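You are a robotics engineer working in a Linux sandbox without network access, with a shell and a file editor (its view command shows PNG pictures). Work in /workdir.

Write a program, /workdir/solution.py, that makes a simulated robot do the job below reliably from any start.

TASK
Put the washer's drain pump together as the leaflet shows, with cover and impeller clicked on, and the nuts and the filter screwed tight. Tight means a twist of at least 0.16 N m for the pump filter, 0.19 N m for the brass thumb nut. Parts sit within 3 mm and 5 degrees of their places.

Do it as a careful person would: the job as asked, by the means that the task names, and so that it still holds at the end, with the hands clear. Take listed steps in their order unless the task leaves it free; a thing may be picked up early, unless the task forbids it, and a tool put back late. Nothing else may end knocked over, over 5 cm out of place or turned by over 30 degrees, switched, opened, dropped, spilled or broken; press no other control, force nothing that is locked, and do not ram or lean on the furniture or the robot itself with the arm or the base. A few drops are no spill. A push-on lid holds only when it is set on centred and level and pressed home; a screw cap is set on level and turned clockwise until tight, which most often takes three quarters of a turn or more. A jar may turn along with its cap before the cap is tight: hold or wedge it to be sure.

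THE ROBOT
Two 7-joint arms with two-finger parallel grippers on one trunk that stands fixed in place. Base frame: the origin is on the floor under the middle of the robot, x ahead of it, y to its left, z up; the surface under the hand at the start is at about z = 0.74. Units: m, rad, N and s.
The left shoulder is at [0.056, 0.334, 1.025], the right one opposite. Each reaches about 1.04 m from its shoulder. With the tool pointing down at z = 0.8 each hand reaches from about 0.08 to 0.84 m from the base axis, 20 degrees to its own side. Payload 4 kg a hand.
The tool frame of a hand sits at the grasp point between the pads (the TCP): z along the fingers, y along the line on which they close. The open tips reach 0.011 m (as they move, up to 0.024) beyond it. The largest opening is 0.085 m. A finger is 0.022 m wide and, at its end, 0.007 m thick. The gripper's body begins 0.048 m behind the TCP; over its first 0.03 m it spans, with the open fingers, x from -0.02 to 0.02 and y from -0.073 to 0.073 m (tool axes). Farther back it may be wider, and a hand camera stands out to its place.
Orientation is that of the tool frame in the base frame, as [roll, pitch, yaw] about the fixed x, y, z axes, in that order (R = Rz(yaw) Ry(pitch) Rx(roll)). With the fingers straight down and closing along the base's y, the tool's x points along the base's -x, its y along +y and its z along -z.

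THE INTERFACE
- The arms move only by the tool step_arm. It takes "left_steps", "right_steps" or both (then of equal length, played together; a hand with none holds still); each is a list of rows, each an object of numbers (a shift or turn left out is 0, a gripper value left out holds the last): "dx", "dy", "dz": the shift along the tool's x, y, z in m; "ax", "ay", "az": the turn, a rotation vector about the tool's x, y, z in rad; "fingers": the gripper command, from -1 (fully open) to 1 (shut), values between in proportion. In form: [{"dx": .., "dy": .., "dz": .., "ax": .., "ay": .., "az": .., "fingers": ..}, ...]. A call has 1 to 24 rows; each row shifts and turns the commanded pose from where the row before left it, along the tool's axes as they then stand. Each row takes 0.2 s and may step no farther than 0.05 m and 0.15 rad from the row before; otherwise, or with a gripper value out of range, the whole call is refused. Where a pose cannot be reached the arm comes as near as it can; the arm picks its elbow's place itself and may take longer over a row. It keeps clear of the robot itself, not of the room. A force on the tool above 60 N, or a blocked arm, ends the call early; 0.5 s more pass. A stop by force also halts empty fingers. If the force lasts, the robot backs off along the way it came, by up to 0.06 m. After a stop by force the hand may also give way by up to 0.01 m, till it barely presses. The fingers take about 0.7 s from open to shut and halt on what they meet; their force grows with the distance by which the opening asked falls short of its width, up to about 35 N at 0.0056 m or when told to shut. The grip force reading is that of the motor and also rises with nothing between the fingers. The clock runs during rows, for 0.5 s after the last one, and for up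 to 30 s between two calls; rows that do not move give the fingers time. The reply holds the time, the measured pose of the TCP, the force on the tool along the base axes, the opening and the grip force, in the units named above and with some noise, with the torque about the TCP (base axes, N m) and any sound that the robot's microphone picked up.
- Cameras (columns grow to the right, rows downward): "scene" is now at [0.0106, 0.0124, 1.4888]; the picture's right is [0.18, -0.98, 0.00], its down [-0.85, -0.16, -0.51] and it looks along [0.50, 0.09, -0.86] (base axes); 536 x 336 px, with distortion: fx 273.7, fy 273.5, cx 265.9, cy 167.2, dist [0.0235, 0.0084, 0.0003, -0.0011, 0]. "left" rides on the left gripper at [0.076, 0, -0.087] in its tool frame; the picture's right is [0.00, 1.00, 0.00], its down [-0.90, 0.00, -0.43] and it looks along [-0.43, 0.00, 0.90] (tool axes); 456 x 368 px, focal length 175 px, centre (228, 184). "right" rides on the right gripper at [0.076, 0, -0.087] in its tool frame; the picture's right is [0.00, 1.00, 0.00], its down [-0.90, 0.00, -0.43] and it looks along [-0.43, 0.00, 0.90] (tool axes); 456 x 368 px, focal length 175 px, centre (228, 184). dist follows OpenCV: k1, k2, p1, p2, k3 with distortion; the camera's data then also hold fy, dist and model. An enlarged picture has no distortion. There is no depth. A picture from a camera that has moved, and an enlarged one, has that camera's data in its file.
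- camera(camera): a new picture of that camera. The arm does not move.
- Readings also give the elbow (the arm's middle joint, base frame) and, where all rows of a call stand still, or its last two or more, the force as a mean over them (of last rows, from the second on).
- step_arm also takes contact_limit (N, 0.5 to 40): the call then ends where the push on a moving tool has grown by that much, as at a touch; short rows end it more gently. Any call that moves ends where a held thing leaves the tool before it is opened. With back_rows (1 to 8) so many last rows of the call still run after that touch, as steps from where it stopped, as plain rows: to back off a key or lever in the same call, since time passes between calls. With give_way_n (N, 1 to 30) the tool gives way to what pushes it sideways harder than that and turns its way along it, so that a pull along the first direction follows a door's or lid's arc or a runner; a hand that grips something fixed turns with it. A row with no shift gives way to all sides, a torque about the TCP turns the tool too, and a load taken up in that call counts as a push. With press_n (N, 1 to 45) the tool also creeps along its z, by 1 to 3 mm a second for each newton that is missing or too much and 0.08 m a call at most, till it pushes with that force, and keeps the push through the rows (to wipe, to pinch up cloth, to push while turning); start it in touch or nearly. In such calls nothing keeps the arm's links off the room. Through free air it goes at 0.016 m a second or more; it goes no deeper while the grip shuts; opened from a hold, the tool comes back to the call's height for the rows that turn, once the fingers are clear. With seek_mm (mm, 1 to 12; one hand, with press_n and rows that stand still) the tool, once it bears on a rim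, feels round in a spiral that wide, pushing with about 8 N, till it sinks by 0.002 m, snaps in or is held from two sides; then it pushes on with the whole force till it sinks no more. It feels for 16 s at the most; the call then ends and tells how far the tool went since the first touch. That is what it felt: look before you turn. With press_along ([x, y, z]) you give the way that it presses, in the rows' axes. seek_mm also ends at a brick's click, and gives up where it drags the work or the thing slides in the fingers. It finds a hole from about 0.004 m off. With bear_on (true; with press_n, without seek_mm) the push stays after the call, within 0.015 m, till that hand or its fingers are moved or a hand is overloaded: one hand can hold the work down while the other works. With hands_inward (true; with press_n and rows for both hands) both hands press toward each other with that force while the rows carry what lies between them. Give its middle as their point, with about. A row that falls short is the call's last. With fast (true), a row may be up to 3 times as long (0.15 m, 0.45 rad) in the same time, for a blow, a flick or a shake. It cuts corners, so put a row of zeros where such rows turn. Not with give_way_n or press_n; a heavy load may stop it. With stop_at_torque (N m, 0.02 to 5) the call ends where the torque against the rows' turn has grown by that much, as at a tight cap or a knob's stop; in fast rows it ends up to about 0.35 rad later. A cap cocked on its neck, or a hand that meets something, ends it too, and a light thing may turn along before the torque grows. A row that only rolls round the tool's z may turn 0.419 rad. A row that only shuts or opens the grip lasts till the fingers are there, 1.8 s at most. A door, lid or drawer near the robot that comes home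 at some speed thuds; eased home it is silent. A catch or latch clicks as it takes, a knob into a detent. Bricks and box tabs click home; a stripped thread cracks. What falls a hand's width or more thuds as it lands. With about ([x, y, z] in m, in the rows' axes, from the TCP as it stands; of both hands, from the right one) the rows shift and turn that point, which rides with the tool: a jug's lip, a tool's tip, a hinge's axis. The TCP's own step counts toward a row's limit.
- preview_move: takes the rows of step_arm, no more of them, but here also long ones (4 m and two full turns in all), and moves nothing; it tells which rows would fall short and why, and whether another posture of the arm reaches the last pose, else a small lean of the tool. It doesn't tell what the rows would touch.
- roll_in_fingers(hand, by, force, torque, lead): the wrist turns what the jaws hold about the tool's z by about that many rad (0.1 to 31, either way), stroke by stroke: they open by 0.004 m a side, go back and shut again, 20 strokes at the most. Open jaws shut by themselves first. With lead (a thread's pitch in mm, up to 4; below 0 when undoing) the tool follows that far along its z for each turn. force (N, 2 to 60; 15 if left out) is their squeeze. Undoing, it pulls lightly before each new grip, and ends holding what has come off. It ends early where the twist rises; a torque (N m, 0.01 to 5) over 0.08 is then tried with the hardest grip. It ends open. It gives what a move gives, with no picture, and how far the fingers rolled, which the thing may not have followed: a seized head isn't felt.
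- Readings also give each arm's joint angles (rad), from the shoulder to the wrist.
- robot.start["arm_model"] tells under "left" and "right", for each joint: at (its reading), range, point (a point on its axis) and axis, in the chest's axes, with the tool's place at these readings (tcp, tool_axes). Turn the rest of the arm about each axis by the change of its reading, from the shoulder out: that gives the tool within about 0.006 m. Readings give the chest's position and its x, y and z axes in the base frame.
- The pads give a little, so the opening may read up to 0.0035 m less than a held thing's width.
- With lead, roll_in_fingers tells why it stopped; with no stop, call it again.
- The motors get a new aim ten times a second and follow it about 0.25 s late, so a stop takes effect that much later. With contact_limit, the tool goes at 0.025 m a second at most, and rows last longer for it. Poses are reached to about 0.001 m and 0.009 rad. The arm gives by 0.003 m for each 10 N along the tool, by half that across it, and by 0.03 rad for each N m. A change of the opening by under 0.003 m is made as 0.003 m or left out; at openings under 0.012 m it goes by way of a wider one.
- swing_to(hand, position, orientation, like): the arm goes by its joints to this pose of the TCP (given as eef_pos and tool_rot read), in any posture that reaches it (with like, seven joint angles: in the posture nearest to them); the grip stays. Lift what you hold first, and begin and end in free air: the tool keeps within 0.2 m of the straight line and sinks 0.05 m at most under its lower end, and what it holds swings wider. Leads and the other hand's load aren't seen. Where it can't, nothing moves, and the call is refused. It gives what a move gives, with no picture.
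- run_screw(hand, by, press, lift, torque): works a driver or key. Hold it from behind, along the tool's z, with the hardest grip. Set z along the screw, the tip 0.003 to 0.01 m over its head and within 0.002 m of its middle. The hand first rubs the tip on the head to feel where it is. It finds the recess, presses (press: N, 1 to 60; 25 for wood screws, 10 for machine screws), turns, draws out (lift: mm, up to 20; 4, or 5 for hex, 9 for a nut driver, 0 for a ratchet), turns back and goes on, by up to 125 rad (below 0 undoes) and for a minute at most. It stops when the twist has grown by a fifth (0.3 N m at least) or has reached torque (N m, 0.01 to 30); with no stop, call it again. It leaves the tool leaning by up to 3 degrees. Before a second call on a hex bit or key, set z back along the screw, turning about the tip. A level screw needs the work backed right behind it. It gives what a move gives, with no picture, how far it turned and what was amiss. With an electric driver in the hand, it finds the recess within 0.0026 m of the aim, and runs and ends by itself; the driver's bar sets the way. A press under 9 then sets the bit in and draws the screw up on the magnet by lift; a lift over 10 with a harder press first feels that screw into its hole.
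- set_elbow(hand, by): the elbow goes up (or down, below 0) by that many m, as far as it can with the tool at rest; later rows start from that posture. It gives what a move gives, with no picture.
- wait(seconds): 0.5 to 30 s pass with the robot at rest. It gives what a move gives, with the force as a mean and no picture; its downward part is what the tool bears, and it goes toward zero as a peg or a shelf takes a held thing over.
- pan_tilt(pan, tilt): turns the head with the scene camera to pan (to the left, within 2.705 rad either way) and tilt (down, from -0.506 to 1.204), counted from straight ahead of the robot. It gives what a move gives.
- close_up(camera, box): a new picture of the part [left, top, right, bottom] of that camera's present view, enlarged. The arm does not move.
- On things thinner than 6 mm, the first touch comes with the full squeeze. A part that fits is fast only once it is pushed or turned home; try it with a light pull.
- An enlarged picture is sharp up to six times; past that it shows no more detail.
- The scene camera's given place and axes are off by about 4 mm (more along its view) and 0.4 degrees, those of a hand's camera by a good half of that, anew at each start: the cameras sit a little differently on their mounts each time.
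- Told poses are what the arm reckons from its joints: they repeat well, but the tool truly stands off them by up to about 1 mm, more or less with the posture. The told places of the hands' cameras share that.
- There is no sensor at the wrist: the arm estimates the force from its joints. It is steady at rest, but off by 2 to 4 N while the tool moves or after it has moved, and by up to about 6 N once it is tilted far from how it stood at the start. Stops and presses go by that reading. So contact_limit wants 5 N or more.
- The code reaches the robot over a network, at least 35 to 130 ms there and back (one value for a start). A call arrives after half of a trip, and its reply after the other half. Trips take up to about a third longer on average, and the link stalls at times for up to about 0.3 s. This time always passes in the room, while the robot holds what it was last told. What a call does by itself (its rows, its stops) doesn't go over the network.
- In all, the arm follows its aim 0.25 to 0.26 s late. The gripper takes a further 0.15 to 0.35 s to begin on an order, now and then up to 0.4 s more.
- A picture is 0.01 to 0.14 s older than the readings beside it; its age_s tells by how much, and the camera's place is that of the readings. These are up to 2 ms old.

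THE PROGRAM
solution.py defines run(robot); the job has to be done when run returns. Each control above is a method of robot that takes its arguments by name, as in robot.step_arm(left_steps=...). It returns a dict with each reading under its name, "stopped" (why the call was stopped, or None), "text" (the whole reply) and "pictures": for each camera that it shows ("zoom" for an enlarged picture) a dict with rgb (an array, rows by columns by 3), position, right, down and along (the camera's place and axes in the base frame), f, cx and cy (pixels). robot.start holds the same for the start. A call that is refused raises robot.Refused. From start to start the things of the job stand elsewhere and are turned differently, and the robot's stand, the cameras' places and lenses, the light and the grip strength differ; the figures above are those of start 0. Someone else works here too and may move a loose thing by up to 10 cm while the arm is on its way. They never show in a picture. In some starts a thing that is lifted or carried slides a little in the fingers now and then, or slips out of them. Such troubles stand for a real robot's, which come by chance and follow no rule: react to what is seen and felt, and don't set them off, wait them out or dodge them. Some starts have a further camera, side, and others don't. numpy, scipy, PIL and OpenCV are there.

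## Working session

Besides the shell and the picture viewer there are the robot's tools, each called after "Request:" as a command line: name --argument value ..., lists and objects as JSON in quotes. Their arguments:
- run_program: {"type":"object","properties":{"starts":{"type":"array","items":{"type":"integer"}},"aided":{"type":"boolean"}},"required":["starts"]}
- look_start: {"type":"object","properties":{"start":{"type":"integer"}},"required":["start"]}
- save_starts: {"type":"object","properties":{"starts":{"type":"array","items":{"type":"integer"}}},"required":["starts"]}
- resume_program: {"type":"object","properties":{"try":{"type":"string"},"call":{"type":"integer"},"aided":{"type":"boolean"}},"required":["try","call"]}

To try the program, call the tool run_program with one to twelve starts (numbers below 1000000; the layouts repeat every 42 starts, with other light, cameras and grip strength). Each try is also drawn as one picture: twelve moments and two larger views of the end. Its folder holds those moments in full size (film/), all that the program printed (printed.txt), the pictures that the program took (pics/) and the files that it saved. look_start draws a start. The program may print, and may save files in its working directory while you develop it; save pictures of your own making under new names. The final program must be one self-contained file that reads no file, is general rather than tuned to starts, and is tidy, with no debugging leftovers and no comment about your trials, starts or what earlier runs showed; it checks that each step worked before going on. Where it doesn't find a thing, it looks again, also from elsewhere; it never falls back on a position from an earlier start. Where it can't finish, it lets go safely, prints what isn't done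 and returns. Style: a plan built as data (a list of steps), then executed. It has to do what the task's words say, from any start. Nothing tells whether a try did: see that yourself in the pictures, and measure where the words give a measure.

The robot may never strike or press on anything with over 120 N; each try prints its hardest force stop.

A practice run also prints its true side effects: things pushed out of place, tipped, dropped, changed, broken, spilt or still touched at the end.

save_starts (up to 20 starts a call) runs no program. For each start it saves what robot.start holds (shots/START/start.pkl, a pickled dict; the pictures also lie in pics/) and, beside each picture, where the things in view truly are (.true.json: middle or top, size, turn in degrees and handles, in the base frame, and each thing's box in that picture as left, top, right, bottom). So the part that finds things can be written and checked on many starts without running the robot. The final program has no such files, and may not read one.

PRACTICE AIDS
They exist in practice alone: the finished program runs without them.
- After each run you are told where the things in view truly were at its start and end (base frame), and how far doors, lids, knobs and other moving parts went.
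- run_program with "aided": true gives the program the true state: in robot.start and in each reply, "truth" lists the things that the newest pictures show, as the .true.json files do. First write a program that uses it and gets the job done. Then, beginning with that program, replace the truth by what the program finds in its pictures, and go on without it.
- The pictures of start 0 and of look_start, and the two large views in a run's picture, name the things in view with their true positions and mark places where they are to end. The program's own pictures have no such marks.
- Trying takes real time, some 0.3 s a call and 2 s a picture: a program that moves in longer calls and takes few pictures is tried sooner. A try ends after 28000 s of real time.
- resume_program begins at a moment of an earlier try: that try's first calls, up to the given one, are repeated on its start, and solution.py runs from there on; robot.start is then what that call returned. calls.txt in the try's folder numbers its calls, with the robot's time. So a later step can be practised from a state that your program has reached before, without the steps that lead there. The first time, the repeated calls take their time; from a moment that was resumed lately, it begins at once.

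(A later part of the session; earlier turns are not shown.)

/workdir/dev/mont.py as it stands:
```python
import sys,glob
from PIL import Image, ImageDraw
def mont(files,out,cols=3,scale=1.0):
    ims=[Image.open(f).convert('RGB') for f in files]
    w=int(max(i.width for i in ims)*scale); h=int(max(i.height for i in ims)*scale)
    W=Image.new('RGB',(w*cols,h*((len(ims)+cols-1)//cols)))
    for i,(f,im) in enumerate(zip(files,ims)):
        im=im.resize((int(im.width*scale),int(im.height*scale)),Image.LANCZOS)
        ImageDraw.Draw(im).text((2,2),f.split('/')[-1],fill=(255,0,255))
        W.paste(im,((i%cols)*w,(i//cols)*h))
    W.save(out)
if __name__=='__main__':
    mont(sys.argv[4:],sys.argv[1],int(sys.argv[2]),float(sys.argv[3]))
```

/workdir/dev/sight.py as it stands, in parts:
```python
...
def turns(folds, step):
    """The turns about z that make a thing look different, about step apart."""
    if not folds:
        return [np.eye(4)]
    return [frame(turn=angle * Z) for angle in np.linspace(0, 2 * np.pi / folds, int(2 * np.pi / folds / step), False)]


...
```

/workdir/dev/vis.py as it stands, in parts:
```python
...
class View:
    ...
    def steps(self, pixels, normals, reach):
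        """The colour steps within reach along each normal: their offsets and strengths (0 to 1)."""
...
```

Request:
run_program --starts '[0,3,5,6,7,8]' --aided true

```text
start 0: the program ran to its end; ended at 275 s after 227 calls; force stops 0; side effects: none; picture: runs/026_start0/film.png
truly, at the start (base frame, m): magnet rotor middle [0.456, 0.262, 0.767], turned -42.0 degrees; shaft guide middle [0.395, 0.022, 0.748], turned 156.0 degrees; seal ring middle [0.727, 0.061, 0.744], turned 28.0 degrees; pump housing middle [0.661, -0.126, 0.776], turned -109.0 degrees; coil cover middle [0.415, -0.09, 0.751], turned -98.0 degrees; impeller middle [0.526, 0.276, 0.748], turned -65.0 degrees; pump filter middle [0.34, -0.18, 0.766], turned -39.0 degrees; brass thumb nut middle [0.537, 0.154, 0.747], turned -53.0 degrees; brass thumb nut middle [0.445, 0.081, 0.747], turned -172.0 degrees
truly, at the end (base frame, m): magnet rotor middle [0.546, -0.128, 0.75], turned -12.0 degrees; shaft guide middle [0.395, 0.022, 0.748], turned 156.0 degrees; seal ring middle [0.727, 0.061, 0.744], turned 28.0 degrees; pump housing middle [0.661, -0.126, 0.776], turned -109.0 degrees; coil cover middle [0.544, 0.02, 0.777], turned -90.0 degrees; impeller middle [0.526, 0.276, 0.748], turned -65.0 degrees; pump filter middle [0.34, -0.18, 0.766], turned -39.0 degrees; brass thumb nut middle [0.537, 0.154, 0.747], turned -53.0 degrees; brass thumb nut middle [0.445, 0.081, 0.747], turned -172.0 degrees
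Once more, as the magnet rotor is not seen in the fingers.
Once more, as the magnet rotor is nowhere to be seen.
Once more, as the magnet rotor is nowhere to be seen.
NOT DONE the magnet rotor could not be fitted

start 3: the program ran to its end; ended at 1244 s after 839 calls; force stops 0; side effects: none; picture: runs/026_start3/film.png
truly, at the start (base frame, m): magnet rotor middle [0.425, -0.079, 0.767], turned -108.0 degrees; shaft guide middle [0.348, 0.176, 0.748], turned -26.0 degrees; seal ring middle [0.65, 0.253, 0.744], turned 101.0 degrees; pump housing middle [0.643, -0.211, 0.776], turned -83.0 degrees; coil cover middle [0.624, 0.365, 0.751], turned 136.0 degrees; impeller middle [0.713, 0.078, 0.748], turned -163.0 degrees; pump filter middle [0.453, -0.238, 0.766], turned -147.0 degrees; brass thumb nut middle [0.674, -0.01, 0.747], turned 115.0 degrees; brass thumb nut middle [0.434, 0.026, 0.747], turned -147.0 degrees
truly, at the end (base frame, m): magnet rotor middle [0.6, 0.02, 0.795], turned -123.0 degrees; shaft guide middle [0.6, 0.02, 0.802], turned -28.0 degrees; seal ring middle [0.6, 0.02, 0.804], turned 42.0 degrees; pump housing middle [0.6, 0.02, 0.845], turned -90.0 degrees; coil cover middle [0.544, 0.02, 0.777], turned 90.0 degrees; impeller middle [0.6, 0.02, 0.819], turned -134.0 degrees; pump filter middle [0.6, 0.02, 0.87], turned -149.0 degrees; brass thumb nut middle [0.6, 0.087, 0.822], turned -60.0 degrees; brass thumb nut middle [0.6, -0.047, 0.822], turned -113.0 degrees
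Once more, as the coil cover is not where it was.
Once more, as the shaft guide is not seen on its seat.
Once more, as the fingers met something beside the brass thumb nut.
Once more, as the fingers met something beside the brass thumb nut.
brass thumb nut [25. 20. 12. -8. 39.] turns 6.33 left 1.5
brass thumb nut [ 9. 28.  6.  8. 46.] turns 6.26 left 1.2
pump filter [34. 24.] turns 2.23 left 0.3

start 5: the program ran to its end; ended at 761 s after 473 calls; force stops 0; side effects: none; picture: runs/026_start5/film.png
truly, at the start (base frame, m): magnet rotor middle [0.478, 0.247, 0.767], turned -156.0 degrees; shaft guide middle [0.546, 0.17, 0.748], turned -32.0 degrees; seal ring middle [0.747, 0.082, 0.744], turned -158.0 degrees; pump housing middle [0.688, -0.18, 0.776], turned -84.0 degrees; coil cover middle [0.672, 0.315, 0.751], turned -99.0 degrees; impeller middle [0.591, 0.384, 0.748], turned 32.0 degrees; pump filter middle [0.459, -0.097, 0.766], turned -126.0 degrees; brass thumb nut middle [0.703, 0.196, 0.747], turned 114.0 degrees; brass thumb nut middle [0.476, 0.187, 0.747], turned -123.0 degrees
truly, at the end (base frame, m): magnet rotor middle [0.65, 0.07, 0.795], turned -177.0 degrees; shaft guide middle [0.65, 0.07, 0.802], turned -93.0 degrees; seal ring middle [0.65, 0.07, 0.804], turned -105.0 degrees; pump housing middle [0.65, 0.071, 0.845], turned 90.0 degrees; coil cover middle [0.594, 0.07, 0.777], turned -90.0 degrees; impeller middle [0.65, 0.07, 0.819], turned 60.0 degrees; pump filter middle [0.459, -0.097, 0.766], turned -126.0 degrees; brass thumb nut middle [0.65, 0.137, 0.822], turned 133.0 degrees; brass thumb nut middle [0.619, -0.023, 0.747], turned -8.0 degrees
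Once more, as the brass thumb nut is not where it was.
brass thumb nut [23. 37.] turns 6.24 left 0.2
Once more, as the brass thumb nut is not seen on its seat.
Once more, as no hand can turn the brass thumb nut.
Once more, as no hand can turn the brass thumb nut.
NOT DONE the brass thumb nut could not be fitted

start 6: the program ran to its end; ended at 927 s after 624 calls; force stops 0; side effects: none; picture: runs/026_start6/film.png
truly, at the start (base frame, m): magnet rotor middle [0.649, -0.158, 0.767], turned -91.0 degrees; shaft guide middle [0.348, 0.241, 0.748], turned 100.0 degrees; seal ring middle [0.644, 0.138, 0.744], turned -99.0 degrees; pump housing middle [0.628, -0.305, 0.776], turned -73.0 degrees; coil cover middle [0.699, -0.097, 0.751], turned -13.0 degrees; impeller middle [0.42, 0.044, 0.748], turned 124.0 degrees; pump filter middle [0.452, -0.181, 0.766], turned -109.0 degrees; brass thumb nut middle [0.682, 0.049, 0.747], turned 119.0 degrees; brass thumb nut middle [0.587, -0.165, 0.747], turned 116.0 degrees
truly, at the end (base frame, m): magnet rotor middle [0.6, -0.03, 0.795], turned 0.0 degrees; shaft guide middle [0.6, -0.03, 0.802], turned 130.0 degrees; seal ring middle [0.6, -0.029, 0.804], turned -137.0 degrees; pump housing middle [0.6, -0.031, 0.845], turned -90.0 degrees; coil cover middle [0.544, -0.03, 0.777], turned -90.0 degrees; impeller middle [0.6, -0.03, 0.819], turned 30.0 degrees; pump filter middle [0.452, -0.181, 0.766], turned -109.0 degrees; brass thumb nut middle [0.6, 0.037, 0.822], turned 150.0 degrees; brass thumb nut middle [0.6, -0.097, 0.822], turned 133.0 degrees
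brass thumb nut [23. 11.  2. 22. 40.] turns 6.15 left 0.7
brass thumb nut [42. 32.] turns 6.07 left 1.0
Once more, as the pump filter is not where it was.
Once more, as the pump filter is not where it was.
Once more, as the pump filter is not where it was.
NOT DONE the pump filter could not be fitted

start 7: the program ran to its end; ended at 1021 s after 671 calls; force stops 0; side effects: none; picture: runs/026_start7/film.png
truly, at the start (base frame, m): magnet rotor middle [0.644, 0.097, 0.767], turned 152.0 degrees; shaft guide middle [0.536, 0.008, 0.748], turned -123.0 degrees; seal ring middle [0.607, 0.231, 0.744], turned -174.0 degrees; pump housing middle [0.694, -0.337, 0.776], turned -71.0 degrees; coil cover middle [0.473, -0.126, 0.751], turned 4.0 degrees; impeller middle [0.704, 0.209, 0.748], turned -64.0 degrees; pump filter middle [0.712, -0.194, 0.766], turned -105.0 degrees; brass thumb nut middle [0.41, -0.059, 0.747], turned 127.0 degrees; brass thumb nut middle [0.462, -0.066, 0.747], turned -121.0 degrees
truly, at the end (base frame, m): magnet rotor middle [0.65, -0.08, 0.795], turned 78.0 degrees; shaft guide middle [0.65, -0.08, 0.802], turned 178.0 degrees; seal ring middle [0.651, -0.08, 0.804], turned 61.0 degrees; pump housing middle [0.65, -0.08, 0.845], turned -90.0 degrees; coil cover middle [0.594, -0.08, 0.777], turned -90.0 degrees; impeller middle [0.65, -0.08, 0.819], turned 90.0 degrees; pump filter middle [0.65, -0.08, 0.87], turned 154.0 degrees; brass thumb nut middle [0.65, -0.147, 0.822], turned 163.0 degrees; brass thumb nut middle [0.65, -0.013, 0.822], turned -30.0 degrees
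Once more, as the shaft guide is not where it was.
brass thumb nut [36. 31.] turns 6.24 left 0.3
brass thumb nut [43. 40.] turns 6.07 left 0.2
pump filter [20. 34.] turns 2.06 left 0.3

start 8: the program ran to its end; ended at 998 s after 651 calls; force stops 0; side effects: none; picture: runs/026_start8/film.png
truly, at the start (base frame, m): magnet rotor middle [0.56, 0.278, 0.767], turned 39.0 degrees; shaft guide middle [0.612, 0.253, 0.748], turned 59.0 degrees; seal ring middle [0.429, 0.038, 0.744], turned 109.0 degrees; pump housing middle [0.78, -0.176, 0.776], turned 72.0 degrees; coil cover middle [0.453, 0.19, 0.751], turned 74.0 degrees; impeller middle [0.569, 0.349, 0.748], turned 50.0 degrees; pump filter middle [0.431, -0.219, 0.766], turned 102.0 degrees; brass thumb nut middle [0.535, -0.134, 0.747], turned -177.0 degrees; brass thumb nut middle [0.443, -0.065, 0.747], turned 26.0 degrees
truly, at the end (base frame, m): magnet rotor middle [0.6, 0.07, 0.795], turned 69.0 degrees; shaft guide middle [0.6, 0.07, 0.802], turned 88.0 degrees; seal ring middle [0.601, 0.07, 0.804], turned 71.0 degrees; pump housing middle [0.6, 0.07, 0.845], turned 90.0 degrees; coil cover middle [0.544, 0.07, 0.777], turned 90.0 degrees; impeller middle [0.6, 0.07, 0.819], turned 59.0 degrees; pump filter middle [0.6, 0.07, 0.87], turned -148.0 degrees; brass thumb nut middle [0.6, 0.137, 0.822], turned 110.0 degrees; brass thumb nut middle [0.6, 0.003, 0.822], turned 90.0 degrees
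brass thumb nut [34. 35.] turns 6.15 left 0.6
brass thumb nut [40. 36.] turns 6.21 left 0.6
pump filter [43. 85.] turns 2.05 left 0.4
```

```bash
cd /workdir
cd runs; grep -l crack 026*/log.txt; ctx() { awk -v pat="$2" -v n=$3 '{b[NR]=$0} $0~pat{for(i=NR-n;i<=NR;i++)print b[i]; exit}' $1/log.txt | cut -c1-200; }; echo == 0; ctx 026_start0 "Once more" 9; echo == 5; ctx 026_start5 "not seen on its seat" 12; echo == 3; ctx 026_start3 "met something" 6;  echo == 6; ctx 026_start6 "Once more" 4; python3 ../dev/mont.py /tmp/m.jpg 3 0.9 $(ls 026_start5/film/* | tail -1) $(ls 026_start8/film/* | tail -1) $(ls 026_start7/film/* | tail -1); ls 026_start8/film
```

```text
== 0
#79 t126 step_ l n5 {'press_n': 12, 'press_along': [0.002999995500002025, -0.003592629694411733, 0.9999890464594492], 'seek_mm': 3} p[583.6   8.  127.1] h44 f[-3.3 -2.1  9.4] tz-0.020 g5.6/33 the left
#80 t127 step_ l n14 {'contact_limit': 8} p[583.9   9.1 127.2] h44 f[-1.  -1.3  1.1] tz0.010 g5.6/34 stopped in row 3 (left hand): TOUCH
#81 t145 step_ l n5 {'press_n': 12, 'press_along': [0.004999979166692708, -0.008592440445664106, 0.999950583866783], 'seek_mm': 3} p[581.4   8.5 127. ] h43 f[ 1.  -2.   7.3] tz-0.050 g5.6/33 the left 
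   lower False [-5.7  2.9 37.2]
#82 t145 step_ l n1  p[577.   10.6 126.8] h43 f[-0.2 -0.5  2.7] tz-0.150 g5.6/33 
#83 t146 step_ l n1  p[581.4   9.3 129.7] h44 f[-0.9 -0.1  0.4] tz-0.180 g5.6/33 
   fit26 body share 0.79 at [601.8  20.    0.2] rot [ 0.1 -0.3 -0.2] moved [0.1 0.1 0.1] [-0. -0. -0.]
   fit27 rotor share 0.23 at [600.9  26.7  71.9] rot [-1.2  0.2 59.5] moved [ 1.  -0.1 -2.3] [ 0.   0.  -0.3]
   aim magnet rotor true-prior [-20.1  -0.7   0.3] tilt 1 vs 1 true-fit [-20.1  -0.7   0.3] tilt 1 vs 1
>> Once more, as the magnet rotor is not seen in the fingers.
== 5
#454 t730 step_ l n1  p[476.  185.8  27.5] h-30 f[ 1.3 -0.7  1.3] tz-0.050 g24.8/32 
#455 t736 step_ l n24  p[647.3  -0.4 123.3] h74 f[ 0.6  0.1 -0.9] tz-0.030 g24.8/32 
   fit73 body share 0.40 at [649.9  67.7   0.2] rot [ 0.1 -0.1 -0.4] moved [ 1.8 -0.2  0.2] [ 0.   0.  -0.1]
   fit74 nut share 0.90 at [646.8   1.6  95.4] rot [ -0.3  -0.2 104.8] moved [-2.2 -1.1  3.7] [-0.   0.  -0.2]
   aim brass thumb nut true-prior [-1.2 -0.3  1.3] tilt 0 vs 0 true-fit [-2.5  0.9  0.4] tilt 0 vs 0
#458 t737 step_ l n1  p[648.   -1.4 121.5] h74 f[ 1.2 -0.7  0.2] tz0.050 g24.8/32 
#459 t738 step_ l n6 {'contact_limit': 8} p[648.2  -1.4 117.6] h74 f[-0.6 -0.2 -0.3] tz-0.010 g24.8/31 stopped in row 5 (left hand): TOUCH
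#460 t746 step_ l n5 {'press_n': 12, 'press_along': [-0.0019999986666669337, -0.0055926132503008995, 0.9999823611856192], 'seek_mm': 3} p[642.1 -11.8  99.2] h74 f[ 1.1 -1.3  1.3] tz-0.050 g24.4/32 the
   lower True [ -5.9 -10.5  -9.1]
#461 t747 step_ l n1  p[642.1 -11.8  99.1] h74 f[ 1.7 -1.4  0.4] tz-0.070 g33.2/0 
#462 t748 step_ l n1  p[641.9 -11.5 128.1] h74 f[ 1.5 -0.7 -0.1] tz-0.110 g33.2/0 
   fit75 nut share 0.29 at [649.1  -1.6  65.8] rot [  0.3  -0.2 104.9] moved [-1.  -0.  -1.8] [ 0.2 -0.3  0. ]
>> Once more, as the brass thumb nut is not seen on its seat.
== 3
#219 t252 step_ r n1  p[600.1  21.7 175.4] h0 f[ 0.7 -0.3  1.3] tz0.020 g38.4/0 
#220 t256 step_ r n17  p[676.3 -17.7  46.9] h-75 f[-0.4 -1.6 -0.9] tz-0.010 g38.4/0 
   fit65 nut share 0.83 at [673.5  -9.6   0.1] rot [-0.  0. -0.] moved [-0.5 -0.1 -0.2] [-0.  0.  0.]
#222 t258 step_ r n1  p[676.6 -17.2  47.5] h-75 f[-0.2 -1.3 -0.6] tz0.040 g38.4/0 
#223 t258 step_ r n1  p[675.4 -17.3  47.6] h-75 f[ 0.2 -1.2 -0.6] tz0.120 g38.4/0 
#224 t260 step_ r n5 {'contact_limit': 8} p[677.5 -17.8  29.8] h-75 f[ 2.6 -1.2  3.7] tz0.130 g38.1/0 
>> Once more, as the fingers met something beside the brass thumb nut.
== 6
STATE done7 after call 563
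#565 t845 step_ r n1  p[599.7 -96.8 133.4] h78 f[-0.2  0.3  1.9] tz-0.160 g71.7/0 
#566 t848 step_ r n14  p[ 443.  -162.1   82.7] h119 f[-1.6  2.9  2.4] tz-0.280 g71.7/0 
   fit60 filter share 0.58 at [ 467.  -209.7   19.6] rot [-79.3  47.3  96.3] moved [-1.   0.7  0.7] [ 0.   0.  -0.7]
>> Once more, as the pump filter is not where it was.
00_0s.png
01_41s.png
02_79s.png
03_119s.png
04_166s.png
05_240s.png
06_332s.png
07_462s.png
08_636s.png
09_747s.png
10_874s.png
11_998s.png
```

View /workdir/runs/026_start8/film.png

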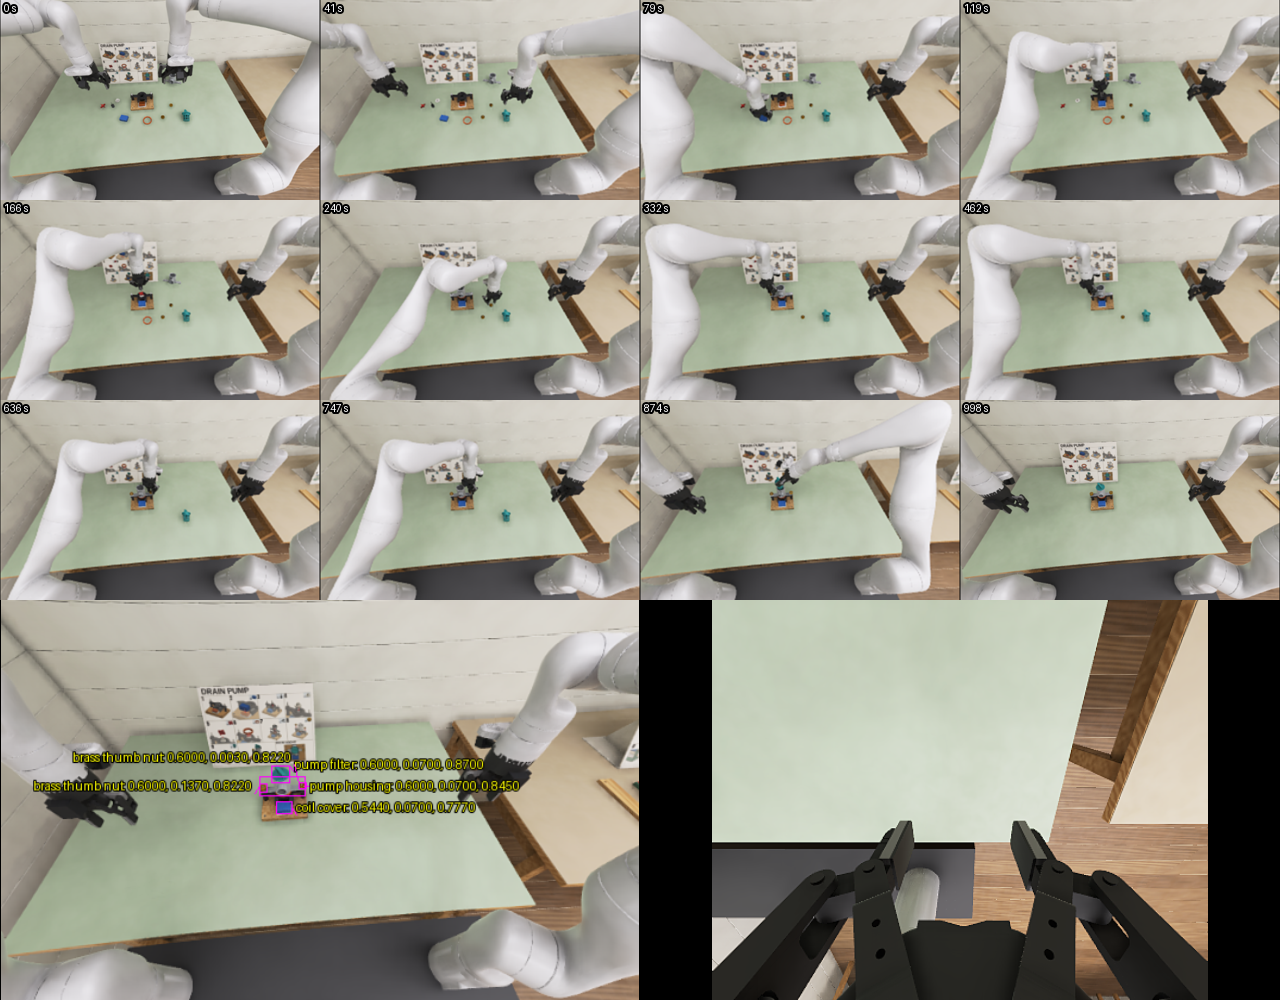

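```bash
cd /workdir; ls; wc -l dev/*.py
```

```text
__pycache__
dev
pics
runs
shots
solution.py
start0
    1 dev/_state.py
  113 dev/bench.py
   79 dev/debug.py
   13 dev/e1.py
   26 dev/e2.py
   31 dev/e3.py
   35 dev/e4.py
   24 dev/e5.py
   16 dev/e6.py
    7 dev/ed.py
   59 dev/explib.py
  172 dev/hand.py
    8 dev/head.py
  358 dev/job.py
  115 dev/meas.py
   13 dev/mont.py
   38 dev/off.py
  118 dev/shapes.py
   92 dev/sight.py
  272 dev/vis.py
   26 dev/x1.py
   19 dev/x2.py
   34 dev/x3.py
   31 dev/x4.py
 1700 total
```

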